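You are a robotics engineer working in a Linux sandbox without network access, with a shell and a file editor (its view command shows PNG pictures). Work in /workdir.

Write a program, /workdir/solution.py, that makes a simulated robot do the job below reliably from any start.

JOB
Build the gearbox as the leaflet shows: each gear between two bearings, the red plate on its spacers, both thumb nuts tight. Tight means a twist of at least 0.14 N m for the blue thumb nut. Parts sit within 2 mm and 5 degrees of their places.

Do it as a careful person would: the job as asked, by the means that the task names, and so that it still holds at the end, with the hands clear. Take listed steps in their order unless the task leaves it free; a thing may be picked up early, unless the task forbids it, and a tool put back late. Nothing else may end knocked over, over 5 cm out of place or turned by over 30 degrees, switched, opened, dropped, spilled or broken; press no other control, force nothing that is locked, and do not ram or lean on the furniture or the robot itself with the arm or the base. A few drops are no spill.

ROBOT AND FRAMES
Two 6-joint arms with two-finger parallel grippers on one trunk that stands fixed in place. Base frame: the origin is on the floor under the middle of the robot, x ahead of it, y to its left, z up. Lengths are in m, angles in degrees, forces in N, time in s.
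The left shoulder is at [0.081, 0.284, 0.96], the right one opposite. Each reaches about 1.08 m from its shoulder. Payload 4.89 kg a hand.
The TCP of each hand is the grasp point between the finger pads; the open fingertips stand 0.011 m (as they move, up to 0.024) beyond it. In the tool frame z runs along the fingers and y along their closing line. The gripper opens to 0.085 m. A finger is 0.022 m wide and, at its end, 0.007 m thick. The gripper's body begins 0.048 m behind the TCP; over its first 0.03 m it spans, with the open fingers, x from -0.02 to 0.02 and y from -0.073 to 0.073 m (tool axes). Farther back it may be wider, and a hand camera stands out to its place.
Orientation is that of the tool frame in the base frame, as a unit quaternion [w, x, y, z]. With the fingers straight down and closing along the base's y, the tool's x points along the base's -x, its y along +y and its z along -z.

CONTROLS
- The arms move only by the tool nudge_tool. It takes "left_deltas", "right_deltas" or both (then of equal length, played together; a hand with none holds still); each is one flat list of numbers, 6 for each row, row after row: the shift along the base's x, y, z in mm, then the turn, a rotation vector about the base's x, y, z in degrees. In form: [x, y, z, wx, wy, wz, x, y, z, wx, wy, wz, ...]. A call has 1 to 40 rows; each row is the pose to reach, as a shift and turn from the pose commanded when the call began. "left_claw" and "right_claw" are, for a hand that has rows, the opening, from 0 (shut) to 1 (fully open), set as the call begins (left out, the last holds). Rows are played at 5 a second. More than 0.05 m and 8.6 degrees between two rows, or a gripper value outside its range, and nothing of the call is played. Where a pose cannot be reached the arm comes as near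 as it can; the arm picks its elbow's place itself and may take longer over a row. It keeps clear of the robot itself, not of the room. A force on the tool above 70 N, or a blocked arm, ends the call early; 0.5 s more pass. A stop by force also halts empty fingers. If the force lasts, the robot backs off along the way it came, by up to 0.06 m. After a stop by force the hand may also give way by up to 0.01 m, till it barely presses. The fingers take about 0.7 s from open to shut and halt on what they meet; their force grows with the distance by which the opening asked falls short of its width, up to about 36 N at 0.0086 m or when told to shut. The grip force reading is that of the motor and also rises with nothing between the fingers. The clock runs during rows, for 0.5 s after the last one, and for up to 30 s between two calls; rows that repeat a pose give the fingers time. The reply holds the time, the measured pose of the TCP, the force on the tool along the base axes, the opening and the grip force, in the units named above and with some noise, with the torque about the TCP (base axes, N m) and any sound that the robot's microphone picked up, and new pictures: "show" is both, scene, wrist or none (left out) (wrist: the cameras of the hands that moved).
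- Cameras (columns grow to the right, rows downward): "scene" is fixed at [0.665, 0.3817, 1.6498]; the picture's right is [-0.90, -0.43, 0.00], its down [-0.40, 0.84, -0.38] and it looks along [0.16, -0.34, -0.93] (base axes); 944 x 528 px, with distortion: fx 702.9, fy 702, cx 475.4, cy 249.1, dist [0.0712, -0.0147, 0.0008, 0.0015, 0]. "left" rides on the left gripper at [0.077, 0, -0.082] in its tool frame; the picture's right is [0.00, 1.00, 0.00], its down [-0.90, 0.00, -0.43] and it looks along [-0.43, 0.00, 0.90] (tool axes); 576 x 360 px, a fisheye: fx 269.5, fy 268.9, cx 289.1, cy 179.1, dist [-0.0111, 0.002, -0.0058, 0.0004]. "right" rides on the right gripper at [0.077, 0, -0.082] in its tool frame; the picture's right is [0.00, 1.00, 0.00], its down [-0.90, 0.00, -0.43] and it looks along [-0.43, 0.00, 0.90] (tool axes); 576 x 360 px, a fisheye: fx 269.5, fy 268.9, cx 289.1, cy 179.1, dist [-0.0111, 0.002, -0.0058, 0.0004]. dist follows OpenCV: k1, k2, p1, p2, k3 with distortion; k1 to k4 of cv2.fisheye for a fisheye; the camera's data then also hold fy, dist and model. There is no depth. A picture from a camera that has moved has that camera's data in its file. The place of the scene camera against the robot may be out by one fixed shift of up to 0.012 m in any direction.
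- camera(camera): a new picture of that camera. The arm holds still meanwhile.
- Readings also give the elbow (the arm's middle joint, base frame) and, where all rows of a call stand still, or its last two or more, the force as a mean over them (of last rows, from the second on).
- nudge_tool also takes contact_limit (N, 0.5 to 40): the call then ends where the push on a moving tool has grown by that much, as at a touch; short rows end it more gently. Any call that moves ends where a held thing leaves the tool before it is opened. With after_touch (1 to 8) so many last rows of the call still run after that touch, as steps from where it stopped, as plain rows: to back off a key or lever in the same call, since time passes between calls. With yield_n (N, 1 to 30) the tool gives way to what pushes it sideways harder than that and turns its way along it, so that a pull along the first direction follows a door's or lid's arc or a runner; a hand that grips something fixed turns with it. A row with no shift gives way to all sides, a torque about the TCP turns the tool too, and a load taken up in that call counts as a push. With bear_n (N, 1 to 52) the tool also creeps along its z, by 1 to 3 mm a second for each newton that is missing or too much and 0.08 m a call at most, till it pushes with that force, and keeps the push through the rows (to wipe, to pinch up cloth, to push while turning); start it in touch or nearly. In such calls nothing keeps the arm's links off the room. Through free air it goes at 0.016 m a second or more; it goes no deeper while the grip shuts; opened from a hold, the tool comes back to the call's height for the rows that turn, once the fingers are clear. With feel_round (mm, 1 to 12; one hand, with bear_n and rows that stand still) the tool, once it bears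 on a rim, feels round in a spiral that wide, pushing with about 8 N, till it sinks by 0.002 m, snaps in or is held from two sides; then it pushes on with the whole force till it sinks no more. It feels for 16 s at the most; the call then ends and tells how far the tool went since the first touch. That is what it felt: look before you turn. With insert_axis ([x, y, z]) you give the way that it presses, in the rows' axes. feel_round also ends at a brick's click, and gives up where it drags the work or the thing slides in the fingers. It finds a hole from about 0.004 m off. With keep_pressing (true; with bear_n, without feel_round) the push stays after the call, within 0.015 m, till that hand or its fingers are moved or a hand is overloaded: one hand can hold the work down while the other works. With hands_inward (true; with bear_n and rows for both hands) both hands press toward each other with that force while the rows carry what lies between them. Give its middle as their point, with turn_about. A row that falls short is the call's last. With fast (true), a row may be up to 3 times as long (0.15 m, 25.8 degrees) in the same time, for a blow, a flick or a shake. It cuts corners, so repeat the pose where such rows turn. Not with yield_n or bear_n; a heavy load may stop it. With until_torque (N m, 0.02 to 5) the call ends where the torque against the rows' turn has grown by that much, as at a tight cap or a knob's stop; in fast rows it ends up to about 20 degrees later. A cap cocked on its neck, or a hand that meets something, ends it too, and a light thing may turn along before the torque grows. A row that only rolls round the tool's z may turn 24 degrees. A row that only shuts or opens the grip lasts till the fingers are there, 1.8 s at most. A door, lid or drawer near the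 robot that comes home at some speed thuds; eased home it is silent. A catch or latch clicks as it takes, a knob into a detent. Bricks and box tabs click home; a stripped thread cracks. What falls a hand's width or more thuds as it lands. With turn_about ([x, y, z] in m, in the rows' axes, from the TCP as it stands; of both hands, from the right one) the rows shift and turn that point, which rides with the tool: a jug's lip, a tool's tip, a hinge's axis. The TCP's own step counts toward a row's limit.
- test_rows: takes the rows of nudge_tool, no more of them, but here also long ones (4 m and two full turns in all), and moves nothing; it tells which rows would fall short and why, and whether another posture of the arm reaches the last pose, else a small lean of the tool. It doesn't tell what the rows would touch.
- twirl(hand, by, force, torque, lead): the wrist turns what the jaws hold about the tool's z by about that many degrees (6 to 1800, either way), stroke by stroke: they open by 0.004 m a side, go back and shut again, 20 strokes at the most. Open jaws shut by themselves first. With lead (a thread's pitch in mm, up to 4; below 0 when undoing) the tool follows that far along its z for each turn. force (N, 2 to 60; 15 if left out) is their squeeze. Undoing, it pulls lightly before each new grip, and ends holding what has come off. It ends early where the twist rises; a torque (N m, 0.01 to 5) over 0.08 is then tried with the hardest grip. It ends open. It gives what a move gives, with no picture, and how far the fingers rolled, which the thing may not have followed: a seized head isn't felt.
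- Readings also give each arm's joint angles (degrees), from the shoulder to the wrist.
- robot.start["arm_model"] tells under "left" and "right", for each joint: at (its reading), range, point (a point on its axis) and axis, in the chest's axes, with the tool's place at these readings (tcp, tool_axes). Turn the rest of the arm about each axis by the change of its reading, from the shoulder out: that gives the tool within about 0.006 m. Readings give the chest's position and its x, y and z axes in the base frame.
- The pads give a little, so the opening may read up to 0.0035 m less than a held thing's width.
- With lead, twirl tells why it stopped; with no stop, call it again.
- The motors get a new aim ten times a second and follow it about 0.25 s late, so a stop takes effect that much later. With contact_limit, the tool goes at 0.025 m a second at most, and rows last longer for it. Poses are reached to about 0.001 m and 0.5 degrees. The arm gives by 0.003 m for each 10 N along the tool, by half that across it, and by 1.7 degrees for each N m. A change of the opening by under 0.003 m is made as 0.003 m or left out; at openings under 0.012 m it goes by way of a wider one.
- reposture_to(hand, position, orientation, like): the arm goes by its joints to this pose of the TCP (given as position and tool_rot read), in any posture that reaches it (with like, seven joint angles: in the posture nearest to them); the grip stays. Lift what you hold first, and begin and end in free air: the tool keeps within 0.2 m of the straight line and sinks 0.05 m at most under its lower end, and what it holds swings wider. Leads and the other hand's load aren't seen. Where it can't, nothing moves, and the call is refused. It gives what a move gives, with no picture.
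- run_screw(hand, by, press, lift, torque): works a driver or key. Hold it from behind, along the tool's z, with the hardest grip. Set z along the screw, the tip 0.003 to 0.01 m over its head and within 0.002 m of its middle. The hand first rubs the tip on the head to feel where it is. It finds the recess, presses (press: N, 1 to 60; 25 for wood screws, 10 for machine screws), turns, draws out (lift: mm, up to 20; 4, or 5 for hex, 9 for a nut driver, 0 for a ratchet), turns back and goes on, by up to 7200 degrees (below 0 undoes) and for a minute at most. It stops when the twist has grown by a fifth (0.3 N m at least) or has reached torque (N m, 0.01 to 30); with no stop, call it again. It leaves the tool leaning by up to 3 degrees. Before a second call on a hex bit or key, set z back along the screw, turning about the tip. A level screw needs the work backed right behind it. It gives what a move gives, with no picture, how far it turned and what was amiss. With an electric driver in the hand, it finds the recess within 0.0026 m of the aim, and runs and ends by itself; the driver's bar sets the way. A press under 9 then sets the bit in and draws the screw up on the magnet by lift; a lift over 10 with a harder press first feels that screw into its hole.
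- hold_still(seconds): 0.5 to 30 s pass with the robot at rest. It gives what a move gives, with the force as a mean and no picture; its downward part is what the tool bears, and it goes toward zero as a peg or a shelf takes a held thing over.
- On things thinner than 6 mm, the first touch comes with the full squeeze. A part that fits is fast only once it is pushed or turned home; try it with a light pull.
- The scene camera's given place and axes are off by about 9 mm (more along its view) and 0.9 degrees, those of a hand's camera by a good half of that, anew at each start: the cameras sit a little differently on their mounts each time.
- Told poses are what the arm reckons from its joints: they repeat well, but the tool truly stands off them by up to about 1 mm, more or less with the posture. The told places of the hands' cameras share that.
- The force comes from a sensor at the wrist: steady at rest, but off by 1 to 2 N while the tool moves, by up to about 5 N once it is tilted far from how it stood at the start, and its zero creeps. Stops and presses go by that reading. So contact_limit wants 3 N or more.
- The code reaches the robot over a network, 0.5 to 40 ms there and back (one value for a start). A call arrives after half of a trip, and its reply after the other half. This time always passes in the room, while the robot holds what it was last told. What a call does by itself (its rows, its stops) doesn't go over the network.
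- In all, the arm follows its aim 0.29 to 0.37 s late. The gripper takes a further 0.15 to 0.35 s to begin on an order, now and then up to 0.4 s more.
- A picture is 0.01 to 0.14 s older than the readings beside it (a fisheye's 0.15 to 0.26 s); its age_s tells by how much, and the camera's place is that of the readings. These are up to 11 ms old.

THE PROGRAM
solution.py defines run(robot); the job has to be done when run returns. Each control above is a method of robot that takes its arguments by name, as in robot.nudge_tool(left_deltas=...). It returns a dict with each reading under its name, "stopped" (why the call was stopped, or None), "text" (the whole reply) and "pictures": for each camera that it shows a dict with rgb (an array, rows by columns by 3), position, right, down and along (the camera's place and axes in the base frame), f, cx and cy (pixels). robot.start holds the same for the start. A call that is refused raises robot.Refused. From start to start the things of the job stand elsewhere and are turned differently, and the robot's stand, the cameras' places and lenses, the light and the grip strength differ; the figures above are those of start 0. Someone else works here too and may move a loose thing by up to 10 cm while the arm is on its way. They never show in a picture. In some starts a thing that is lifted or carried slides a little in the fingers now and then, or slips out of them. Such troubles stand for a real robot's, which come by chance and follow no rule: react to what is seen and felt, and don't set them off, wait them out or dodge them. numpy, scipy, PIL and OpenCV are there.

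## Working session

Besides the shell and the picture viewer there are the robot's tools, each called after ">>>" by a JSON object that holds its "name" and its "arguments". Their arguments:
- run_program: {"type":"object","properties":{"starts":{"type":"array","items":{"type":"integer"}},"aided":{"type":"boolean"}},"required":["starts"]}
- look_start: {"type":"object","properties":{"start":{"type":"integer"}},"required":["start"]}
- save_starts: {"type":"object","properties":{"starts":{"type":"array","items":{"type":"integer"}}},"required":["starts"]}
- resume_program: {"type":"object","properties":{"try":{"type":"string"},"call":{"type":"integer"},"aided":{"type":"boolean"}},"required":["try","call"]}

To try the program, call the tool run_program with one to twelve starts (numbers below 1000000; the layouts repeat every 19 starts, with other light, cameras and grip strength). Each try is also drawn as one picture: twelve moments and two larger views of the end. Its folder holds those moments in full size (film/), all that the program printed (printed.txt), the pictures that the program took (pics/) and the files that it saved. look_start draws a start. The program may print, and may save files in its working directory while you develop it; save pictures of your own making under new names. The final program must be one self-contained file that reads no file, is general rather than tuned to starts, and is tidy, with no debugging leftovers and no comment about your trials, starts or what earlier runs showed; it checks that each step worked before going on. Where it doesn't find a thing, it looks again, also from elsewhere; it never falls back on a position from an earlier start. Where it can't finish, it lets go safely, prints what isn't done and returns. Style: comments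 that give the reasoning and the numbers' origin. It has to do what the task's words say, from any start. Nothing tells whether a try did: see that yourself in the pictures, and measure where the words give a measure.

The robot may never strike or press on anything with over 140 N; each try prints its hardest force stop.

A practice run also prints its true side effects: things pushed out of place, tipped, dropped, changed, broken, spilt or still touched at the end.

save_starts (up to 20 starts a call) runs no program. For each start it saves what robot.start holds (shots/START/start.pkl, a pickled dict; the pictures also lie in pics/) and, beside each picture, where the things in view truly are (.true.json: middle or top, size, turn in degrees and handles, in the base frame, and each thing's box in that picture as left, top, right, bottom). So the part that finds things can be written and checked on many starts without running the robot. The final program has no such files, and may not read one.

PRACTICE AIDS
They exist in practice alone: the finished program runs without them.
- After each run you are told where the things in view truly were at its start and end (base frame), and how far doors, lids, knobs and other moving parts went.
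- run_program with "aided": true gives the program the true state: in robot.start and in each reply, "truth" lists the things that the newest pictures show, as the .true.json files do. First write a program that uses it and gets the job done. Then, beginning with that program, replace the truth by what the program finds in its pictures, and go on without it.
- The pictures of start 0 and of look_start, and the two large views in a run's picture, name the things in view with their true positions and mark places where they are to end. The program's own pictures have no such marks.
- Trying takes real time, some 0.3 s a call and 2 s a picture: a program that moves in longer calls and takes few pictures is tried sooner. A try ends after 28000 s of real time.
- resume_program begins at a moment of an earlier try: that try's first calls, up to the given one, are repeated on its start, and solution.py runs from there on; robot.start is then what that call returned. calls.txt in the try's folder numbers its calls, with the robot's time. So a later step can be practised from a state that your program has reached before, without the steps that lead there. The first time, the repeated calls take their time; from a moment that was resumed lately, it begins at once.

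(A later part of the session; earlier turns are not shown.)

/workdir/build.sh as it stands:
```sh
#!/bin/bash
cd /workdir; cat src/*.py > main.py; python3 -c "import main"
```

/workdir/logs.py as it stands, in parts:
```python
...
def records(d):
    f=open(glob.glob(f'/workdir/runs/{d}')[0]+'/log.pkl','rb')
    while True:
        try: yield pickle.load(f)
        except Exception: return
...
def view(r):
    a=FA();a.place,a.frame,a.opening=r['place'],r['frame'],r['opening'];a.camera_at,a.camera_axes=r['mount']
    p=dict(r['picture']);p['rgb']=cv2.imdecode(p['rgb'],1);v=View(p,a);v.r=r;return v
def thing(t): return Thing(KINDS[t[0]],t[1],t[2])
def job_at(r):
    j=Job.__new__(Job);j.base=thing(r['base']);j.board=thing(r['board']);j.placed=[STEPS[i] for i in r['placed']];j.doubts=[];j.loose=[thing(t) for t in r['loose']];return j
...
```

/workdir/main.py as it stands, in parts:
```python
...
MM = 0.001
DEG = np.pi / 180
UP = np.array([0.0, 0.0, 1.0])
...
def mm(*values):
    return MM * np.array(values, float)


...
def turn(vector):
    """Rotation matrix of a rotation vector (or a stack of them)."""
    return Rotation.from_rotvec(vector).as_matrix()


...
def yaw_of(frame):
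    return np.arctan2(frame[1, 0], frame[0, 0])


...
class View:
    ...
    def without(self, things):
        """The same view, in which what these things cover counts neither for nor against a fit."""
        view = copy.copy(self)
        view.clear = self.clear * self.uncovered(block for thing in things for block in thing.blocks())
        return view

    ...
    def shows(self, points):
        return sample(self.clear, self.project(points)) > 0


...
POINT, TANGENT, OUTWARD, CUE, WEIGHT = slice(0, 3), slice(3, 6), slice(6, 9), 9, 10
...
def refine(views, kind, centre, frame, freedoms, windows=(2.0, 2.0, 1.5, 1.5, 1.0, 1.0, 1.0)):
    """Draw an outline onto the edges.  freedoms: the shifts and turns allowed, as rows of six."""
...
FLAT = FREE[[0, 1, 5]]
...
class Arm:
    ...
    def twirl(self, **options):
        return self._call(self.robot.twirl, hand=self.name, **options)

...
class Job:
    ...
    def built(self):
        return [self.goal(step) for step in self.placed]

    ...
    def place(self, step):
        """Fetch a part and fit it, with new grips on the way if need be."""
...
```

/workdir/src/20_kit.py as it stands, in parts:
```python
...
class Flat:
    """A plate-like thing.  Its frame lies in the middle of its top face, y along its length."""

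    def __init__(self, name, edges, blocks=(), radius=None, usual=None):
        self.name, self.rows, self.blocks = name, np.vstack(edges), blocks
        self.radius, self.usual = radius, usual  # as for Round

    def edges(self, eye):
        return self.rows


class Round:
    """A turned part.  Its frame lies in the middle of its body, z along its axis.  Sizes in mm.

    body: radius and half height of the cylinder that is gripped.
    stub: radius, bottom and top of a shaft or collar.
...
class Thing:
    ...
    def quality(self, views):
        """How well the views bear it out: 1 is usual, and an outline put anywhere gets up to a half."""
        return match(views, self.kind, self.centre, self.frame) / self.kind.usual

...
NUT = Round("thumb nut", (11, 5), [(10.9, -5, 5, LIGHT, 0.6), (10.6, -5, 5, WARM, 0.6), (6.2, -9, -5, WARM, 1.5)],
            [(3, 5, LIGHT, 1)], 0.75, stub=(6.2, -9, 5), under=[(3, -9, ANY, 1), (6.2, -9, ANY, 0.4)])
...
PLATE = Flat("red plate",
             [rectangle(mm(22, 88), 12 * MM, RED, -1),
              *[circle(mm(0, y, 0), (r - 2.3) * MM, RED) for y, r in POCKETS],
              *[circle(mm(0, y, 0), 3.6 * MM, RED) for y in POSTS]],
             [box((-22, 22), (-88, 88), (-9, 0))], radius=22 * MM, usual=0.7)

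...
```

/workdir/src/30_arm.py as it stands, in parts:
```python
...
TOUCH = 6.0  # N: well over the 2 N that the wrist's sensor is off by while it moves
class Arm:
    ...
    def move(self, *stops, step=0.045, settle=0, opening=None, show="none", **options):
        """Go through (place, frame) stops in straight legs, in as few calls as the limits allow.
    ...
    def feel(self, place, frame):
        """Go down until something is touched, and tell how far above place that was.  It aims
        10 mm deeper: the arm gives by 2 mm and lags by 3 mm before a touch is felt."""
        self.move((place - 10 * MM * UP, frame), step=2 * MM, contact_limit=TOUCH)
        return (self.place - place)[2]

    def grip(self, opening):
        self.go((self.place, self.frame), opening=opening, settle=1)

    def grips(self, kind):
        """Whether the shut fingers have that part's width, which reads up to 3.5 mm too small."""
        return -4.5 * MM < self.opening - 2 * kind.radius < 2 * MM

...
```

View /workdir/v/plate.png

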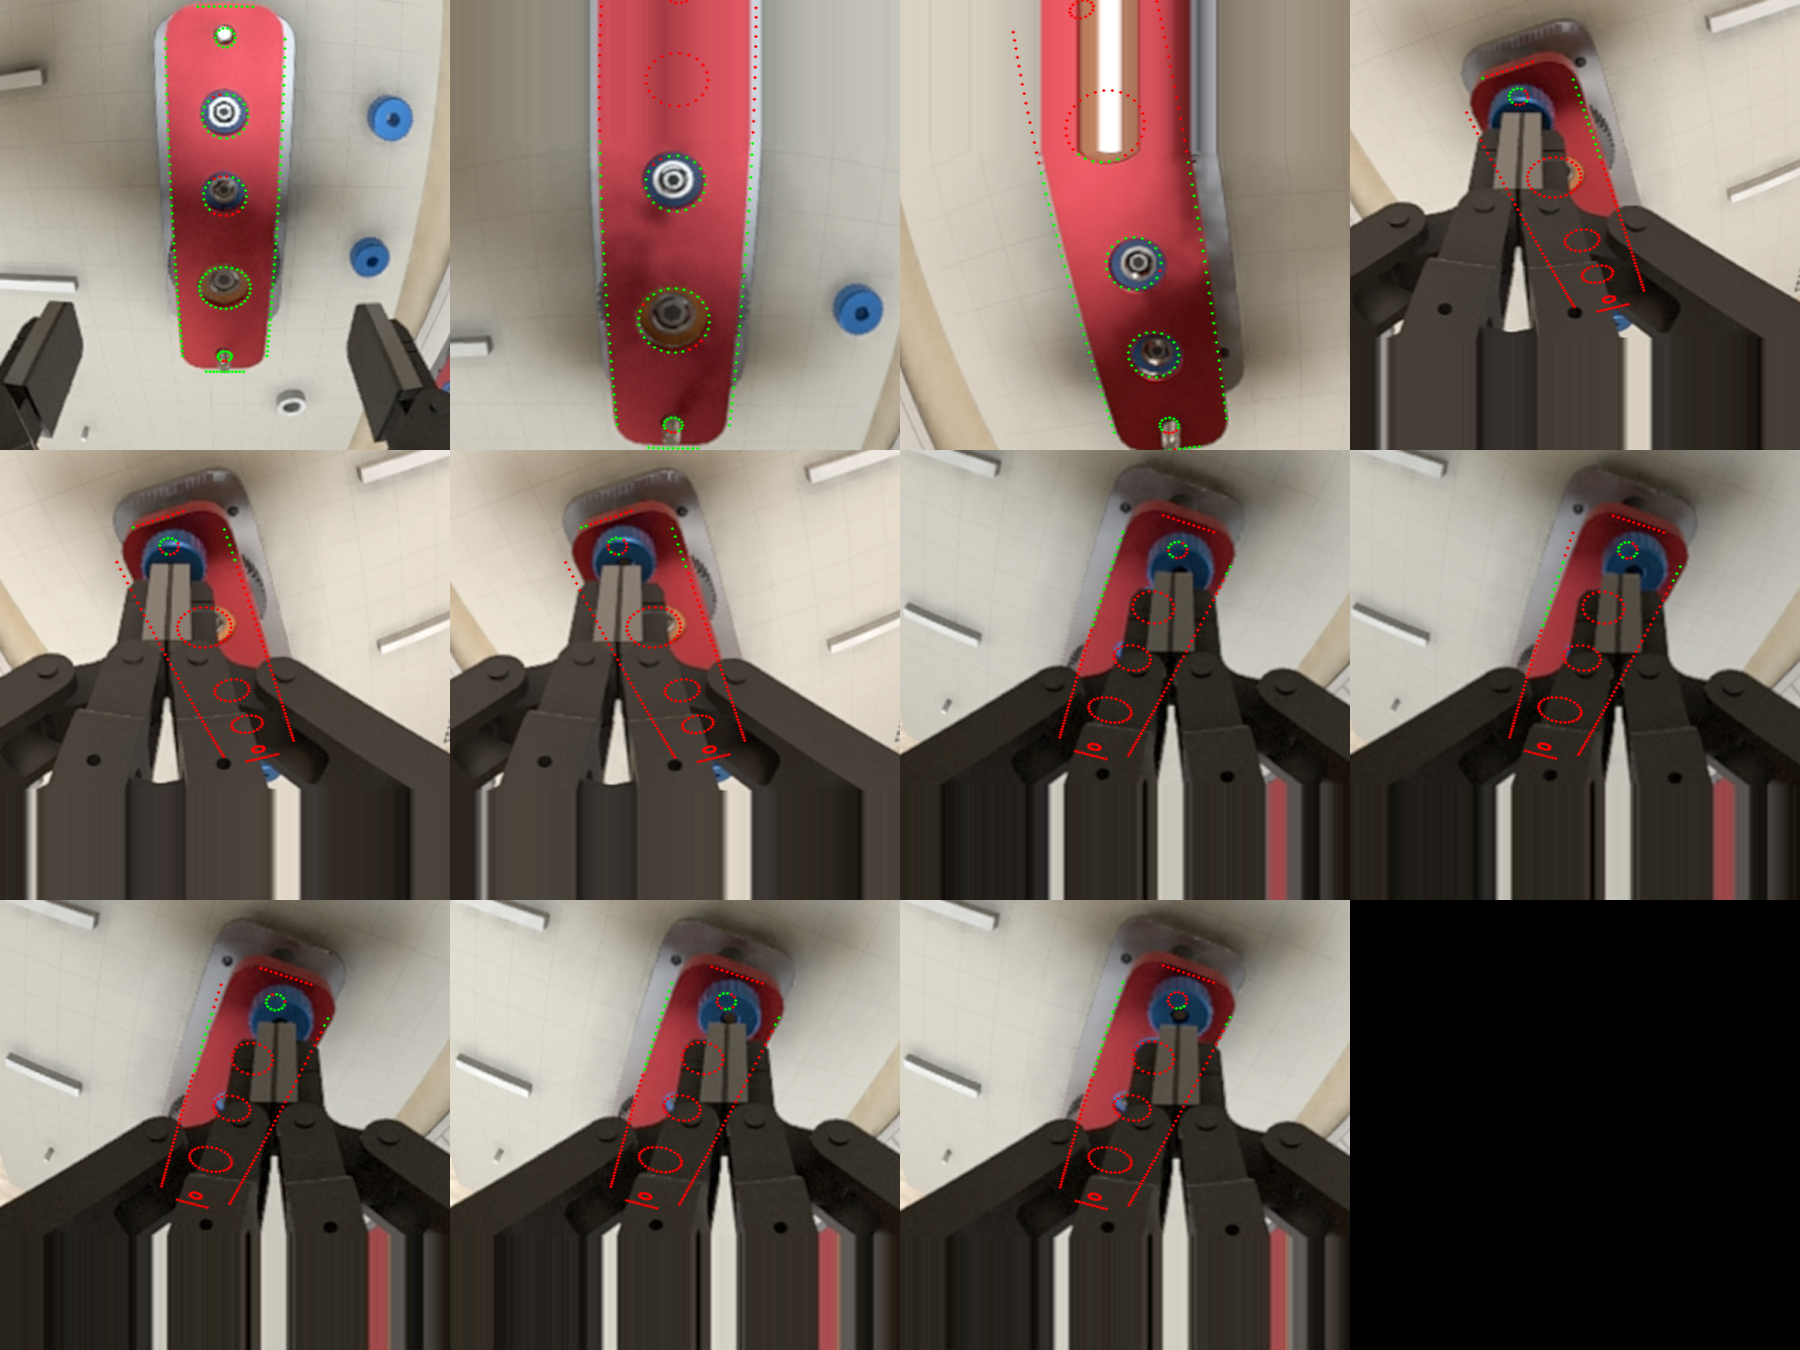

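```bash
cd /workdir && tail -8 runs/013_start2/events.txt | cut -c1-200; cat > solution.py <<'EOF'
import numpy as np
def run(robot):
    s=robot.start
    H='left' if s['left_position'][2]<0.9 else 'right'
    print(H,s[H+'_position'],s[H+'_finger_gap'],s[H+'_wrist_torque'])
    def mv(rows,**k):
        r=robot.nudge_tool(**{H+'_deltas':[float(x) for a in rows for x in (0,0,0,0,0,a)]},**k)
        return r
    def yaw(r):
        w,x,y,z=r[H+'_tool_rot'];return np.degrees(2*np.arctan2(x,-y))
    r=mv([0,0,0,0],**{H+'_claw':0});print('shut',r[H+'_wrist_torque'],r[H+'_ft_force'],r[H+'_finger_gap'],r[H+'_grip_force'])
    for i in range(14):
        r=mv([-1.5,-1.5,-1.5]);print('tighten %.1f'%yaw(r),r[H+'_wrist_torque'],r[H+'_ft_force'],r['stopped'],[l for l in r['text'].split('\n') if 'sound' in l or 'heard' in l])
    for i in range(24):
        r=mv([2,2,2]);print('loosen %.1f'%yaw(r),r[H+'_wrist_torque'],r[H+'_ft_force'],r['stopped'])
    mv([0,0],**{H+'_claw':.5})
EOF
grep twirl runs/013_start2/calls.txt
```

```text
264 847  feel 3.2 lat [ 0.4 -0. ] [-0.2, -0.4, 1.9] 
269 917   call left ['fingers rolled: 1080.0', 'strokes: 7'] [0.8759 0.123  0.8227] [0.02, 0.0, -0.02]
272 924  base [-0.13  0.37] [873.39  46.94] yaw -2.04 
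274 928  feel 0.1 lat [ 0.5 -0.2] [-0.5, -0.1, 1.9] 
279 947   call left ['fingers rolled: 19.0', 'strokes: 2', 'stopped: the twist at the wrist rose to the torque asked for'] [0.8756 0.1229 0.8222] [-0.02, 0.0, -0.04]
281 950  base [0.1  0.08] [873.5   47.02] yaw -2.01 
283 954  feel 0.6 lat [-0.2  0. ] [-0.4, 0.0, 2.0] 
285 958 PRINT the gearbox is built
235 656.5 s twirl
245 746.8 s twirl
259 836.6 s twirl
269 917.0 s twirl
279 947.2 s twirl
```

>>> {"name": "resume_program", "arguments": {"try": "013_start2", "call": 279}}

```text
start 2: the program ran to its end; ended at 999 s after 40 calls; force stops 0; side effects: none; picture: runs/018_start2/film.png
truly, at the start (base frame, m): small sealed bearing middle [0.82, 0.259, 0.752], turned 2.0 degrees; small sealed bearing middle [0.84, 0.21, 0.752], turned -90.0 degrees; small gear middle [0.925, 0.275, 0.767], turned -90.0 degrees; small sealed bearing middle [0.781, 0.27, 0.752], turned 22.0 degrees; small sealed bearing middle [0.765, 0.21, 0.752], turned -90.0 degrees; medium gear middle [0.931, 0.192, 0.764], turned 156.0 degrees; large sealed bearing middle [0.832, -0.122, 0.752], turned -157.0 degrees; large sealed bearing middle [0.84, -0.175, 0.752], turned -90.0 degrees; large gear middle [0.925, -0.12, 0.767], turned -90.0 degrees; gearbox top plate middle [0.755, 0.05, 0.76], turned -90.0 degrees; spacer sleeve middle [1.002, -0.014, 0.754], turned -11.0 degrees; spacer sleeve middle [0.883, -0.182, 0.762], turned 43.0 degrees; blue thumb nut middle [0.958, 0.09, 0.755], turned -90.0 degrees; blue thumb nut middle [0.958, 0.01, 0.755], turned -90.0 degrees
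truly, at the end (base frame, m): small sealed bearing middle [0.875, 0.092, 0.76], turned -90.0 degrees; small sealed bearing middle [0.876, 0.092, 0.786], turned -171.0 degrees; small gear middle [0.875, 0.092, 0.773], turned 178.0 degrees; small sealed bearing middle [0.874, 0.06, 0.76], turned -68.0 degrees; small sealed bearing middle [0.874, 0.06, 0.786], turned -171.0 degrees; medium gear middle [0.874, 0.06, 0.773], turned 114.0 degrees; large sealed bearing middle [0.873, 0.014, 0.76], turned -88.0 degrees; large sealed bearing middle [0.873, 0.014, 0.786], turned -22.0 degrees; large gear middle [0.873, 0.014, 0.773], turned -22.0 degrees; gearbox top plate middle [0.874, 0.046, 0.789], turned -92.0 degrees; spacer sleeve middle [0.876, 0.123, 0.77], turned -94.0 degrees; spacer sleeve middle [0.872, -0.029, 0.77], turned 120.0 degrees; blue thumb nut middle [0.872, -0.03, 0.8], turned 174.0 degrees; blue thumb nut middle [0.876, 0.122, 0.8], turned -154.0 degrees; gearbox base plate middle [0.874, 0.046, 0.777], turned -92.0 degrees; gearbox kit board middle [0.84, 0.05, 0.751], turned -90.0 degrees
left [0.8755, 0.1226, 0.8219] 0.0333 [-0.02, 0.0, -0.04]
shut [-0.02, 0.01, -0.03] [0.3, 0.2, 1.1] 0.0211 42.8
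tighten 344.1 [0.01, 0.01, 0.08] [0.2, 0.1, 0.8] None []
tighten 342.6 [0.02, -0.04, 0.09] [-0.3, 0.0, 0.5] None []
tighten 341.0 [0.07, 0.02, 0.11] [0.1, -0.3, 0.8] None []
tighten 339.7 [-0.08, 0.03, 0.12] [0.2, 0.6, 0.9] None []
tighten 338.2 [-0.01, -0.02, 0.14] [0.0, 0.2, 0.9] None []
tighten 336.6 [-0.04, -0.07, 0.18] [-0.4, 0.3, 0.8] None []
tighten 335.3 [-0.01, -0.01, 0.15] [0.0, 0.1, 1.3] None []
tighten 333.5 [0.02, 0.03, 0.15] [0.4, 0.1, 1.1] None []
tighten 332.2 [-0.09, 0.04, 0.16] [0.3, 0.8, 0.7] None []
tighten 330.7 [-0.01, 0.05, 0.2] [0.4, 0.2, 0.6] None []
tighten 329.1 [0.06, 0.04, 0.22] [0.3, -0.2, 0.3] None []
tighten 327.8 [0.07, 0.02, 0.23] [0.4, -0.4, 0.8] None []
tighten 326.2 [-0.01, 0.04, 0.19] [0.7, 0.3, 0.7] None []
tighten 324.8 [0.03, 0.01, 0.23] [0.4, 0.0, 0.4] None []
loosen 326.2 [0.02, -0.02, -0.09] [0.0, -0.2, 0.7] None
loosen 328.2 [0.05, 0.0, -0.14] [-0.1, -0.3, 1.3] None
loosen 330.0 [0.03, 0.01, -0.17] [0.0, -0.4, 0.8] None
loosen 332.0 [-0.02, -0.04, -0.2] [-0.5, -0.1, 0.3] None
loosen 333.9 [-0.06, -0.03, -0.2] [-0.2, 0.3, 0.7] None
loosen 336.0 [0.02, -0.03, -0.15] [-0.4, -0.2, 1.2] None
loosen 338.1 [0.02, 0.02, -0.11] [-0.1, -0.3, 0.6] None
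loosen 340.0 [-0.03, 0.06, -0.18] [0.2, 0.1, 1.1] None
loosen 342.2 [-0.04, 0.01, -0.1] [-0.1, 0.1, 1.0] None
loosen 344.1 [-0.03, -0.07, -0.09] [-0.9, -0.1, 1.1] None
loosen 346.1 [0.11, -0.01, -0.08] [-0.4, -0.8, 1.2] None
loosen 348.2 [0.03, -0.05, -0.09] [-0.4, -0.3, 1.0] None
loosen 350.2 [0.05, 0.03, -0.07] [-0.1, -0.5, 0.4] None
loosen 352.1 [0.01, -0.01, -0.07] [-0.2, -0.3, 0.3] None
loosen 354.3 [0.05, -0.05, -0.08] [-0.4, -0.4, 0.9] None
loosen 356.3 [0.01, 0.02, -0.06] [0.0, -0.3, 0.8] None
loosen 358.3 [0.02, -0.03, -0.05] [-0.3, -0.3, 1.2] None
loosen -359.7 [0.04, 0.0, -0.03] [-0.1, -0.5, 1.0] None
loosen -357.7 [-0.03, -0.03, -0.03] [-0.3, 0.1, 0.9] None
loosen -355.8 [-0.01, 0.02, -0.05] [0.0, 0.0, 0.9] None
loosen -353.7 [-0.08, -0.02, -0.07] [-0.1, 0.3, 1.1] None
loosen -351.7 [-0.02, -0.01, -0.04] [0.0, 0.0, 1.4] None
loosen -349.7 [0.03, 0.0, -0.03] [0.2, -0.4, 0.9] None
loosen -347.7 [-0.04, 0.01, -0.05] [-0.1, 0.1, 1.1] None
```

```bash
cd /workdir; cat > solution.py <<'EOF'
import numpy as np
def run(robot):
    s=robot.start
    H='left' if s['left_position'][2]<0.9 else 'right'
    def mv(rows,**k):
        r=robot.nudge_tool(**{H+'_deltas':[float(x) for a in rows for x in (0,0,0,0,0,a)]},**k)
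        return r
    def yaw(r):
        w,x,y,z=r[H+'_tool_rot'];return np.degrees(2*np.arctan2(x,-y))%360
    def tz(n=3):
        return [robot.hold_still(seconds=0.5)[H+'_wrist_torque'][2] for i in range(n)]
    print('open',tz(8))
    r=mv([0,0,0,0],**{H+'_claw':0});print('shut',tz(8),r[H+'_finger_gap'],r[H+'_grip_force'],yaw(r))
    for i in range(22):
        r=mv([-2,-4]);print('tighten %.1f'%yaw(r),r[H+'_wrist_torque'][2],tz(),r[H+'_ft_force'],r['stopped'],[l for l in r['text'].split('\n') if not l.startswith(('t:','left','right','chest','stops'))])
    mv([0,0],**{H+'_claw':.5})
    print('open',tz(8))
EOF
```

```text
(no output)
```

>>> {"name": "resume_program", "arguments": {"try": "013_start2", "call": 279}}

```text
start 2: the program ran to its end; ended at 1065 s after 114 calls; force stops 0; side effects: none; picture: runs/019_start2/film.png
truly, at the start (base frame, m): small sealed bearing middle [0.82, 0.259, 0.752], turned 2.0 degrees; small sealed bearing middle [0.84, 0.21, 0.752], turned -90.0 degrees; small gear middle [0.925, 0.275, 0.767], turned -90.0 degrees; small sealed bearing middle [0.781, 0.27, 0.752], turned 22.0 degrees; small sealed bearing middle [0.765, 0.21, 0.752], turned -90.0 degrees; medium gear middle [0.931, 0.192, 0.764], turned 156.0 degrees; large sealed bearing middle [0.832, -0.122, 0.752], turned -157.0 degrees; large sealed bearing middle [0.84, -0.175, 0.752], turned -90.0 degrees; large gear middle [0.925, -0.12, 0.767], turned -90.0 degrees; gearbox top plate middle [0.755, 0.05, 0.76], turned -90.0 degrees; spacer sleeve middle [1.002, -0.014, 0.754], turned -11.0 degrees; spacer sleeve middle [0.883, -0.182, 0.762], turned 43.0 degrees; blue thumb nut middle [0.958, 0.09, 0.755], turned -90.0 degrees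; blue thumb nut middle [0.958, 0.01, 0.755], turned -90.0 degrees
truly, at the end (base frame, m): small sealed bearing middle [0.875, 0.091, 0.786], turned -171.0 degrees; small gear middle [0.875, 0.091, 0.773], turned 178.0 degrees; small sealed bearing middle [0.873, 0.059, 0.786], turned -172.0 degrees; medium gear middle [0.873, 0.058, 0.773], turned 114.0 degrees; large sealed bearing middle [0.871, 0.013, 0.786], turned -23.0 degrees; large gear middle [0.871, 0.013, 0.773], turned -22.0 degrees; gearbox top plate middle [0.873, 0.045, 0.789], turned -93.0 degrees; spacer sleeve middle [0.876, 0.121, 0.77], turned -95.0 degrees; spacer sleeve middle [0.87, -0.03, 0.77], turned 119.0 degrees; blue thumb nut middle [0.87, -0.031, 0.8], turned 174.0 degrees; blue thumb nut middle [0.875, 0.121, 0.8], turned 153.0 degrees; gearbox base plate middle [0.873, 0.045, 0.777], turned -92.0 degrees; gearbox kit board middle [0.84, 0.05, 0.751], turned -90.0 degrees; gearbox leaflet middle [1.164, -0.022, 0.873], turned -96.0 degrees
open [-0.04, -0.03, -0.03, -0.03, -0.04, -0.03, -0.03, -0.03]
shut [-0.03, -0.03, -0.03, -0.03, -0.03, -0.02, -0.04, -0.03] 0.0211 43.0 345.40887970520936
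tighten 341.7 0.19 [0.08, 0.05, 0.05] [-0.5, 0.1, 0.6] None []
tighten 338.0 0.2 [0.1, 0.05, 0.05] [-0.3, 0.0, 1.0] None []
tighten 334.0 0.28 [0.11, 0.09, 0.08] [-0.3, 0.2, 1.0] None []
tighten 330.0 0.31 [0.13, 0.1, 0.09] [0.4, -0.3, 0.5] None []
tighten 325.9 0.32 [0.14, 0.09, 0.09] [0.2, 0.0, 0.7] None []
tighten 321.8 0.34 [0.12, 0.12, 0.1] [0.2, -0.2, 0.8] None []
tighten 317.8 0.32 [0.17, 0.12, 0.09] [0.0, 0.4, 0.8] None []
tighten 314.1 0.31 [0.17, 0.11, 0.1] [0.4, 2.2, 1.1] None []
tighten 309.9 0.21 [0.12, 0.1, 0.09] [0.5, 0.2, 0.8] None []
tighten 305.7 0.17 [0.12, 0.1, 0.09] [0.0, 2.0, 0.8] None []
tighten 301.6 0.14 [0.11, 0.11, 0.1] [0.1, 2.5, 1.7] None []
tighten 297.3 0.02 [0.0, 0.01, 0.01] [2.2, 0.6, 0.8] None []
tighten 293.7 0.09 [0.07, 0.06, 0.06] [0.2, 0.7, 1.2] None []
tighten 290.0 0.27 [0.18, 0.11, 0.13] [0.4, 0.6, 1.3] None []
tighten 286.1 0.34 [0.17, 0.12, 0.11] [0.2, -0.2, 0.9] None []
tighten 282.0 0.29 [0.15, 0.11, 0.11] [1.0, 2.4, 0.8] None []
tighten 277.9 0.26 [0.15, 0.11, 0.1] [3.2, 1.9, 1.4] None []
tighten 273.9 0.17 [0.16, 0.11, 0.09] [3.0, 0.8, 1.0] None []
tighten 269.6 0.11 [0.08, 0.08, 0.06] [1.2, 1.8, 1.1] None []
tighten 265.5 0.08 [0.06, 0.04, 0.04] [0.3, -0.3, 0.8] None []
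tighten 261.6 0.08 [0.08, 0.06, 0.04] [0.3, -0.4, 1.4] None []
tighten 257.8 0.21 [0.15, 0.11, 0.09] [2.8, -0.6, 0.4] None []
open [-0.03, -0.03, -0.03, -0.03, -0.03, -0.03, -0.02, -0.03]
```

```bash
cd /workdir && cat > solution.py <<'EOF'
import numpy as np
def run(robot):
    s=robot.start
    H='left' if s['left_position'][2]<0.9 else 'right'
    def mv(rows,**k):
        return robot.nudge_tool(**{H+'_deltas':[float(x) for a in rows for x in (0,0,0,0,0,a)]},**k)
    def yaw(r):
        w,x,y,z=r[H+'_tool_rot'];return np.degrees(2*np.arctan2(x,-y))%360
    def nut(r):
        return [t['yaw']%360 for t in r['truth'] if 'nut' in t['name'] and t['centre'][1]>0.08]
    def tz(n=2):
        return [robot.hold_still(seconds=0.5)[H+'_wrist_torque'][2] for i in range(n)]
    r=mv([0,0,0,0],**{H+'_claw':0},show='wrist');print('shut',yaw(r),nut(r))
    for i in range(8):
        r=mv([2,4],show='wrist');print('loosen %.1f'%yaw(r),nut(r),r[H+'_wrist_torque'][2],tz())
    for i in range(22):
        r=mv([-1.5,-3],show='wrist');print('tighten %.1f'%yaw(r),nut(r),r[H+'_wrist_torque'][2],tz())
    r=mv([0,0],**{H+'_claw':.5},show='wrist');print('open',nut(r))
EOF
```

```text
(no output)
```

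>>> {"name": "resume_program", "arguments": {"try": "013_start2", "call": 279, "aided": true}}

```text
start 2: the program ran to its end; ended at 1043 s after 92 calls; force stops 0; side effects: none; picture: runs/020_start2/film.png
truly, at the start (base frame, m): small sealed bearing middle [0.82, 0.259, 0.752], turned 2.0 degrees; small sealed bearing middle [0.84, 0.21, 0.752], turned -90.0 degrees; small gear middle [0.925, 0.275, 0.767], turned -90.0 degrees; small sealed bearing middle [0.781, 0.27, 0.752], turned 22.0 degrees; small sealed bearing middle [0.765, 0.21, 0.752], turned -90.0 degrees; medium gear middle [0.931, 0.192, 0.764], turned 156.0 degrees; large sealed bearing middle [0.832, -0.122, 0.752], turned -157.0 degrees; large sealed bearing middle [0.84, -0.175, 0.752], turned -90.0 degrees; large gear middle [0.925, -0.12, 0.767], turned -90.0 degrees; gearbox top plate middle [0.755, 0.05, 0.76], turned -90.0 degrees; spacer sleeve middle [1.002, -0.014, 0.754], turned -11.0 degrees; spacer sleeve middle [0.883, -0.182, 0.762], turned 43.0 degrees; blue thumb nut middle [0.958, 0.09, 0.755], turned -90.0 degrees; blue thumb nut middle [0.958, 0.01, 0.755], turned -90.0 degrees
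truly, at the end (base frame, m): small sealed bearing middle [0.876, 0.092, 0.786], turned -171.0 degrees; small gear middle [0.876, 0.092, 0.773], turned 177.0 degrees; small sealed bearing middle [0.875, 0.059, 0.786], turned -172.0 degrees; medium gear middle [0.875, 0.059, 0.773], turned 113.0 degrees; large sealed bearing middle [0.872, 0.013, 0.786], turned -23.0 degrees; large gear middle [0.873, 0.013, 0.773], turned -22.0 degrees; gearbox top plate middle [0.874, 0.046, 0.789], turned -93.0 degrees; spacer sleeve middle [0.877, 0.122, 0.77], turned -95.0 degrees; spacer sleeve middle [0.871, -0.03, 0.77], turned 119.0 degrees; blue thumb nut middle [0.871, -0.03, 0.8], turned 174.0 degrees; blue thumb nut middle [0.877, 0.122, 0.8], turned 157.0 degrees; gearbox base plate middle [0.874, 0.046, 0.777], turned -92.0 degrees; gearbox kit board middle [0.84, 0.05, 0.751], turned -90.0 degrees; gearbox leaflet middle [1.164, -0.022, 0.873], turned -96.0 degrees
shut 345.40887970520936 [180.0]
loosen 349.4 [184.0] -0.11 [-0.03, -0.03]
loosen 353.2 [188.0] -0.08 [-0.03, -0.03]
loosen 357.4 [192.0] -0.07 [-0.03, -0.02]
loosen 1.1 [196.0] -0.08 [-0.04, -0.05]
loosen 5.4 [200.0] -0.06 [-0.03, -0.03]
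loosen 9.2 [204.0] -0.05 [-0.03, -0.03]
loosen 13.4 [208.0] -0.05 [-0.04, -0.02]
loosen 17.1 [212.0] -0.05 [-0.05, -0.04]
tighten 14.4 [209.0] 0.02 [0.03, 0.02]
tighten 11.6 [206.0] 0.02 [0.02, 0.02]
tighten 8.6 [203.0] 0.05 [-0.01, 0.0]
tighten 5.7 [200.0] 0.04 [0.02, 0.03]
tighten 2.4 [197.0] 0.04 [0.02, 0.02]
tighten 359.5 [194.0] 0.05 [0.03, 0.02]
tighten 356.4 [191.0] 0.07 [0.02, 0.02]
tighten 353.7 [188.0] 0.08 [0.02, 0.01]
tighten 350.7 [185.0] 0.11 [0.05, 0.06]
tighten 347.8 [182.0] 0.12 [0.05, 0.03]
tighten 344.8 [179.0] 0.15 [0.07, 0.05]
tighten 341.9 [177.0] 0.18 [0.06, 0.05]
tighten 338.9 [174.0] 0.19 [0.08, 0.05]
tighten 335.8 [172.0] 0.2 [0.07, 0.06]
tighten 332.7 [169.0] 0.26 [0.13, 0.08]
tighten 330.1 [167.0] 0.28 [0.13, 0.09]
tighten 326.8 [165.0] 0.27 [0.11, 0.08]
tighten 323.7 [163.0] 0.33 [0.13, 0.1]
tighten 321.1 [160.0] 0.35 [0.14, 0.12]
tighten 318.1 [159.0] 0.34 [0.15, 0.11]
tighten 315.0 [158.0] 0.3 [0.16, 0.12]
tighten 311.9 [157.0] 0.29 [0.15, 0.13]
open [157.0]
```

```bash
cd /workdir; cat > solution.py <<'EOF'
import numpy as np
def run(robot):
    s=robot.start
    H='left' if s['left_position'][2]<0.9 else 'right'
    def nut():
        r=robot.camera(camera=H)
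        return [t['yaw']%360 for t in r['truth'] if 'nut' in t['name'] and t['centre'][1]>0.08],[(t['yaw'],t['centre']) for t in r['truth'] if 'top plate' in t['name']]
    print(nut())
    for tq in (0.2,0.25,0.25,0.3,0.6):
        r=robot.twirl(hand=H,by=1800,force=15,torque=tq,lead=1)
        print(tq,r['t'],r['stopped'],[l for l in r['text'].split('\n') if not l.startswith(('t:','left','right','chest','stops'))],r[H+'_position'],nut())
EOF
```

```text
(no output)
```

>>> {"name": "resume_program", "arguments": {"try": "013_start2", "call": 279, "aided": true}}

```text
start 2: the program ran to its end; ended at 1059 s after 11 calls; force stops 0; side effects: none; picture: runs/021_start2/film.png
truly, at the start (base frame, m): small sealed bearing middle [0.82, 0.259, 0.752], turned 2.0 degrees; small sealed bearing middle [0.84, 0.21, 0.752], turned -90.0 degrees; small gear middle [0.925, 0.275, 0.767], turned -90.0 degrees; small sealed bearing middle [0.781, 0.27, 0.752], turned 22.0 degrees; small sealed bearing middle [0.765, 0.21, 0.752], turned -90.0 degrees; medium gear middle [0.931, 0.192, 0.764], turned 156.0 degrees; large sealed bearing middle [0.832, -0.122, 0.752], turned -157.0 degrees; large sealed bearing middle [0.84, -0.175, 0.752], turned -90.0 degrees; large gear middle [0.925, -0.12, 0.767], turned -90.0 degrees; gearbox top plate middle [0.755, 0.05, 0.76], turned -90.0 degrees; spacer sleeve middle [1.002, -0.014, 0.754], turned -11.0 degrees; spacer sleeve middle [0.883, -0.182, 0.762], turned 43.0 degrees; blue thumb nut middle [0.958, 0.09, 0.755], turned -90.0 degrees; blue thumb nut middle [0.958, 0.01, 0.755], turned -90.0 degrees
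truly, at the end (base frame, m): small sealed bearing middle [0.867, 0.094, 0.786], turned 166.0 degrees; small sealed bearing middle [0.853, 0.064, 0.786], turned 165.0 degrees; medium gear middle [0.853, 0.065, 0.773], turned 90.0 degrees; large sealed bearing middle [0.833, 0.023, 0.786], turned -48.0 degrees; large gear middle [0.833, 0.023, 0.773], turned -46.0 degrees; gearbox top plate middle [0.847, 0.052, 0.789], turned -115.0 degrees; spacer sleeve middle [0.88, 0.121, 0.77], turned -117.0 degrees; spacer sleeve middle [0.816, -0.016, 0.77], turned 96.0 degrees; blue thumb nut middle [0.815, -0.016, 0.8], turned 151.0 degrees; blue thumb nut middle [0.879, 0.121, 0.8], turned 127.0 degrees; gearbox base plate middle [0.847, 0.053, 0.777], turned -115.0 degrees; gearbox kit board middle [0.84, 0.05, 0.751], turned -90.0 degrees; gearbox leaflet middle [1.164, -0.022, 0.873], turned -96.0 degrees
([180.0], [(-92.0, [0.874, 0.046, 0.789])])
0.2 959.9 the twist at the wrist rose to the torque asked for ['fingers rolled: 0.0', 'strokes: 2', 'stopped: the twist at the wrist rose to the torque asked for'] [0.8755, 0.1227, 0.822] ([177.0], [(-92.0, [0.874, 0.046, 0.789])])
0.25 972.6 the twist at the wrist rose to the torque asked for ['fingers rolled: 0.0', 'strokes: 2', 'stopped: the twist at the wrist rose to the torque asked for'] [0.8755, 0.1227, 0.8221] ([171.0], [(-92.0, [0.874, 0.046, 0.789])])
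0.25 984.9 the twist at the wrist rose to the torque asked for ['fingers rolled: 0.0', 'strokes: 2', 'stopped: the twist at the wrist rose to the torque asked for'] [0.8755, 0.1227, 0.8222] ([166.0], [(-92.0, [0.874, 0.046, 0.789])])
0.3 997.4 the twist at the wrist rose to the torque asked for ['fingers rolled: 0.0', 'strokes: 2', 'stopped: the twist at the wrist rose to the torque asked for'] [0.8755, 0.1228, 0.8222] ([162.0], [(-92.0, [0.874, 0.046, 0.789])])
0.6 1059.0 None ['fingers rolled: 850.0', 'strokes: 6'] [0.8787, 0.121, 0.8195] ([127.0], [(-115.0, [0.847, 0.052, 0.789])])
```

```bash
cd /workdir; python3 -c "
import cv2
a=cv2.imread('runs/021_start2/film.png');print(a.shape)
b=cv2.imread('runs/013_start18/film.png')
cv2.imwrite('v/end.png',cv2.vconcat([cv2.resize(x[600:1000,0:1280],None,fx=1.5,fy=1.5,interpolation=cv2.INTER_CUBIC) for x in (a,)]))"
```

```text
(1000, 1280, 3)
```

View /workdir/v/end.png

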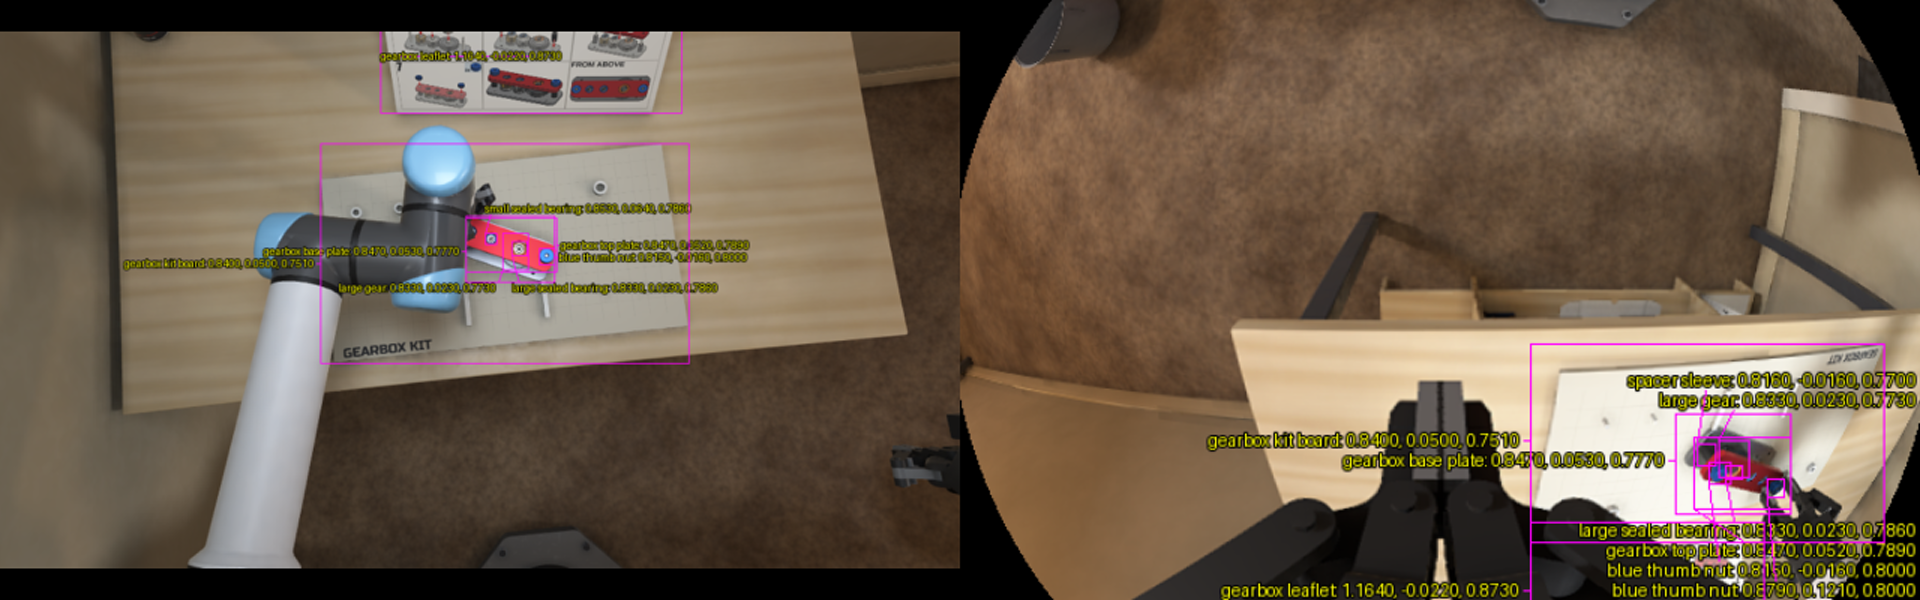

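```bash
cd /workdir && for s in 1 2 3 4 5 7 10 18; do echo "== $s: $(awk '/inspect/{n=$5" "$6} /pick/{printf " | %s L%s", n, $6} / feel /{printf " %s", $4} /home red/{exit}' runs/013_start$s/events.txt | sed 's/bearing/b/g;s/small /s/g;s/large /l/g;s/medium /m/g;s/\[[^ ]*//g')"; done; grep -n -B9 -A3 "174 457" runs/013_start7/events.txt | cut -c1-200; grep -n -A12 "^201 514" runs/013_start7/events.txt | cut -c1-200
```

```text
== 1:  -0.2 0.2 | lb L0 3.4 4.7 1.2 | sb L0 0.2 | sb L0 0.1 | mgear L0 -0.7 | sgear L0 -0.1 | lgear L0 -0.1 | lb L0 0.1 | sb L0 -0.2 | sb L0 -0.0 | spacer  L0 -0.2 | spacer  L0 -0.0 | red plate L0 -0.8
== 2:  -1.9 -0.1 | lb L-5 0.7 | sb L0 3.3 3.2 3.2 3.7 2.4 | sb L0 0.6 | mgear L0 -0.3 | sgear L0 0.7 | lgear L-10 -0.6 | lb L-5 0.1 | sb L0 -0.3 | sb L0 0.2 | spacer  L-5 -0.7 | spacer  L35 0.2 | red plate L0 -0.3
== 3:  0.6 -0.1 | lb L0 0.1 | sb L0 0.2 | sb L0 0.4 | mgear L-30 0.9 | sgear L0 0.4 | lgear L0 -0.1 | lb L0 -0.0 | sb L0 -0.2 | sb L0 0.1 | spacer  L0 -0.8 | spacer  L0 -0.6 | red plate L0 -1.0
== 4:  -0.1 -0.0 | lb L0 0.6 | sb L0 0.4 | sb L0 0.3 | mgear L0 0.6 | sgear L35 1.0 | lgear L0 0.9 | lb L0 -0.4 | sb L0 -0.1 | sb L0 -0.4 | spacer  L0 -0.4 | spacer  L55 47.3 0.2 | red plate L0 -0.9
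== 5:  -0.1 -1.2 | lb L0 0.1 | sb L0 0.3 | sb L0 -0.0 | mgear L0 -1.6 | sgear L0 -0.3 | lgear L0 -1.0 | lb L0 -0.5 | sb L0 0.3 | sb L0 -0.3 | spacer  L0 -1.0 | spacer  L0 -0.0 | red plate L0 -1.6
== 7:  0.4 0.2 | lb L0 1.5 | sb L0 0.1 | sb L0 0.5 | mgear L0 1.2 | sgear L0 0.7 | lgear L0 -1.0 | lb L0 -0.2 | sb L0 -0.0 | sb L0 -0.1 | spacer  L-25 0.1 | spacer  L55 49.1 49.2 48.9 48.3 49.4 49.3 49.6 -0.1 | spacer  L0 -0.6 | red plate L0 -0.0
== 10:  -0.0 -0.1 | lb L0 1.1 | sb L0 0.2 | sb L0 0.1 | mgear L0 0.4 | sgear L0 | sgear L-5 -0.1 | lgear L0 4.7 5.5 -0.3 | lb L0 -0.4 | sb L0 -0.8 | sb L0 -0.1 | spacer  L0 -0.3 | spacer  L0 -0.2 | red plate L0 -1.2
== 18:  0.1 -2.5 | lb L0 0.3 | sb L0 0.5 | sb L0 0.5 | mgear L0 -0.3 | sgear L-30 0.5 | lgear L-20 0.9 | lb L0 -0.2 | sb L0 -0.3 | sb L0 -0.0 | spacer  L0 -0.5 | spacer  L-15 -0.4 | red plate L0 0.1
72-151 404  base [ 0.56 -0.39] [824.2   -0.12] yaw 0.61 
73-153 412  feel 0.1 lat [0.4 0.4] [-2.7, -0.5, 2.9] 
74-160 423 home spacer -76 14 True err [ 0.  -1.1 -0.1] tilt 0
75-163 433 inspect left spacer [625.2  89.2 746.9] tilt 90.0 moved [ 0.6 -0.5  1.5] err [0.2 0.2 0.9] tilt 90
76-167 443 pick left lean 55 cost 12.2 True gap 0.0129
77-168 450  held [0.1 0.  0.1] 0.6 q 0.55/0.55 err [-0.6  0.4  0.2] tilt 0
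78-168 450  base [0.49 0.15] [824.69   0.03] yaw -0.99 
79-170 452  feel 49.1 lat [-0.5  0.1] [2.8, 1.6, 2.1] 
80-172 455  feel 49.2 lat [ 0.7 -0.9] [3.1, 2.2, 3.0] 
81:174 457  feel 48.9 lat [-0.8  0.7] [1.9, 2.1, 1.1] 
82-176 460  feel 48.3 lat [ 0.2 -0.3] [2.0, 1.7, 1.6] 
83-178 463  feel 49.4 lat [0.6 0. ] [3.3, 1.5, 1.6] 
84-180 466  feel 49.3 lat [-0.1  0.4] [3.3, 1.6, 2.1] 
88:201 514 survey red plate [704.  -0. 763.] 0; thumb nut [908. -40. 756.] 0; thumb nut [907.  40. 756.] 0; spacer [688. 140. 763.] 0
89-204 532 inspect left spacer [687.4 139.9 761.9] tilt 0.0 moved [-0.3 -0.4 -1.3] err [-0.6 -0.1 -0.1] tilt 0
90-208 540 pick left lean 0 cost 3.2 True gap 0.0136
91-209 544  held [-0.5  0.  -0.4] -1.1 q 0.42/0.36 err [-0.7  0.1 -0.5] tilt 0
92-209 544  base [-1.85  0.6 ] [822.85   0.63] yaw 0.02 
93-211 552  feel -0.6 lat [0.5 0. ] [0.9, -1.7, 0.6] 
94-218 562 home spacer 76 14 True err [-1.2  0.6 -0.1] tilt 0
95-219 564  base [ 0.31 -0.14] [823.16   0.48] yaw 0.36 
96-221 572 inspect left red plate [704.    0.1 764.1] tilt 0.0 moved [-0.   0.5  1. ] err [-1.   0.1  4.1] tilt 0
97-225 580 pick left lean 0 cost 0.4 True gap 0.0439
98-226 582  held [-0.1 -0.  -0.1] 0.5 q 0.71/0.70 err [-0.7  0.4  4. ] tilt 0
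99-228 588  feel -0.0 lat [ 0.7 -0.2] [0.4, -0.8, -0.2] 
100-231 591  base [-0.21 -0.33] [822.95   0.16] yaw 0.46 
```

```bash
cd /workdir && python3 - <<'EOF'
import re
def sub(path, old, new):
    s=open(path).read(); assert s.count(old)==1,(path,old,s.count(old)); open(path,'w').write(s.replace(old,new))

sub('src/30_arm.py','''        """Go down until something is touched, and tell how far above place that was.  It aims
        10 mm deeper: the arm gives by 2 mm and lags by 3 mm before a touch is felt."""
        self.move((place - 10 * MM * UP, frame), step=2 * MM, contact_limit=TOUCH)
        return (self.place - place)[2]
''','''        """Go down until something is touched, and tell how far above place that was.
        The contact limit acts only when the aim is some 5 mm past the touch.  That seats a held
        part, but bare fingertips would press hard: they stop once the hand falls short of its aim."""
        for depth in mm(10) if self.held else mm(2.5, 5, 7.5):
            aim = place - depth * UP
            if self.move((aim, frame), step=(2 if self.held else 1) * MM, contact_limit=TOUCH):
                break
            if self.place[2] > aim[2] + 1.2 * MM:
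                break
        return (self.place - place)[2]
''')

sub('src/20_kit.py','''    """A plate-like thing.  Its frame lies in the middle of its top face, y along its length."""

    def __init__(self, name, edges, blocks=(), radius=None, usual=None):
        self.name, self.rows, self.blocks = name, np.vstack(edges), blocks
        self.radius, self.usual = radius, usual  # as for Round

    def edges(self, eye):
        return self.rows
''','''    """A plate-like thing.  Its frame lies in the middle of its top face, y along its length.
    wall: the height of the side under its first outline, where that has the top's colour."""

    def __init__(self, name, edges, blocks=(), radius=None, usual=None, wall=0.0):
        self.name, self.rows, self.blocks = name, np.vstack(edges), blocks
        self.radius, self.usual = radius, usual  # as for Round
        self.walls = wall * (np.arange(len(self.rows)) < len(edges[0]))

    def edges(self, eye):
        """Where a wall faces the eye, its foot is the edge that shows."""
        rows = self.rows.copy()
        rows[:, 2] -= self.walls * (np.sum(rows[:, OUTWARD] * (eye - rows[:, POINT]), 1) > 0)
        return rows
''')
sub('src/20_kit.py','radius=22 * MM, usual=0.7)','radius=22 * MM, usual=0.7, wall=9 * MM)')
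EOF
./build.sh; export OMP_NUM_THREADS=1 OPENBLAS_NUM_THREADS=1; cat > t_plate.py <<'EOF'
from logs import *
import sys
for d in sys.argv[1:]:
    out=[]
    for r in records(d):
        if r['tag'] in('tighten',) or (r['tag'] in('fit','is_home') and len(r['placed'])>=12):
            v=view(r);T=[t for t in r['truth'] if 'top plate' in t['name']]
            if not T: continue
            t=T[0];c=np.r_[t['centre'][:2],r['base'][1][2]+.037];f=turn((t['yaw']+90)*DEG*UP)
            j=job_at(r);cover=[p for p in j.built() if p.kind is NUT]
            if r['held']: h=thing(r['held']);cover.append(Thing(h.kind,r['place']+r['frame']@h.centre,r['frame']@h.frame))
            v=v.without(cover);s=''
            for w in (0,.007,.009):
                PLATE.walls=w*(PLATE.rows[:,WEIGHT]<0)
                p=Thing(PLATE,*refine([v],PLATE,c,f,FLAT));s+=' [%4.1f %4.1f %4.1f q%.2f]'%(*((p.centre-c)[:2]/MM),yaw_of(p.frame)/DEG-t['yaw']-90,p.quality([v]))
            if len(out)<5: out.append(r['tag'][:4]+' '+r['hand'][0]+s)
    print(d);print('\n'.join(out))
EOF
python3 t_plate.py 013_start{1,2,4,18}
```

```text
013_start1
is_h l [ 0.4  1.0 -0.5 q1.26] [ 0.4  1.0 -0.5 q1.26] [ 0.4  1.0 -0.5 q1.26]
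fit l [ 1.0  0.2 -0.5 q1.18] [ 1.0  0.2 -0.5 q1.18] [ 1.0  0.2 -0.5 q1.18]
fit r [-0.7 -0.4 -0.7 q1.17] [-0.7 -0.4 -0.7 q1.17] [-0.7 -0.4 -0.7 q1.17]
tigh r [-0.1 -3.7  0.0 q1.06] [ 0.4 -0.9 -0.1 q1.09] [ 0.3 -0.1  0.1 q1.09]
tigh r [ 0.2 -3.2  0.1 q1.08] [ 0.7 -0.4 -0.1 q1.08] [ 0.8  0.4 -0.1 q1.08]
013_start2
is_h l [ 0.6  0.4 -0.8 q1.25] [ 0.6  0.4 -0.8 q1.25] [ 0.6  0.4 -0.8 q1.25]
fit l [ 1.6  0.2 -1.1 q1.18] [ 1.6  0.2 -1.1 q1.18] [ 1.6  0.2 -1.1 q1.18]
fit l [-0.2 -0.0 -0.1 q1.05] [-0.2  0.8 -0.1 q1.00] [-0.2 -0.0 -0.1 q1.08]
tigh r [ 0.6 -3.5 -0.3 q1.09] [ 0.7 -0.1 -0.4 q1.15] [ 0.7  0.9 -0.4 q1.13]
tigh r [ 0.4 -4.1 -0.9 q1.14] [ 0.5 -1.0 -0.9 q1.16] [ 0.5 -0.0 -0.9 q1.15]
013_start4
is_h l [-0.6  1.2 -0.3 q1.26] [-0.6  1.2 -0.3 q1.26] [-0.6  1.2 -0.3 q1.26]
fit l [-0.8  0.8 -0.2 q1.21] [-0.8  0.8 -0.2 q1.21] [-0.8  0.8 -0.2 q1.21]
fit r [-1.0  0.8  0.6 q1.21] [-1.0  0.8  0.6 q1.21] [-1.0  0.8  0.6 q1.21]
tigh r [-1.2 -2.2  0.6 q1.10] [-1.0  0.5  0.7 q1.11] [-1.0  1.3  0.9 q1.11]
tigh r [-1.7 -2.3  0.5 q1.09] [-1.7  0.5  0.8 q1.10] [-1.4  1.3  0.6 q1.11]
013_start18
is_h l [ 0.3 -0.8  0.5 q1.23] [ 0.3 -0.8  0.5 q1.23] [ 0.3 -0.8  0.5 q1.23]
fit l [-0.3 -0.9  0.6 q1.21] [-0.3 -0.9  0.6 q1.21] [-0.3 -0.9  0.6 q1.21]
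fit l [ 1.1 -0.7  0.6 q1.21] [ 1.1 -0.7  0.6 q1.21] [ 1.1 -0.7  0.6 q1.21]
tigh l [-0.6 -1.1  0.5 q1.25] [-0.6 -1.1  0.5 q1.25] [-0.6 -1.1  0.5 q1.25]
tigh l [-0.2 -0.9  0.4 q1.25] [-0.2 -0.9  0.4 q1.25] [-0.2 -0.9  0.4 q1.25]
```

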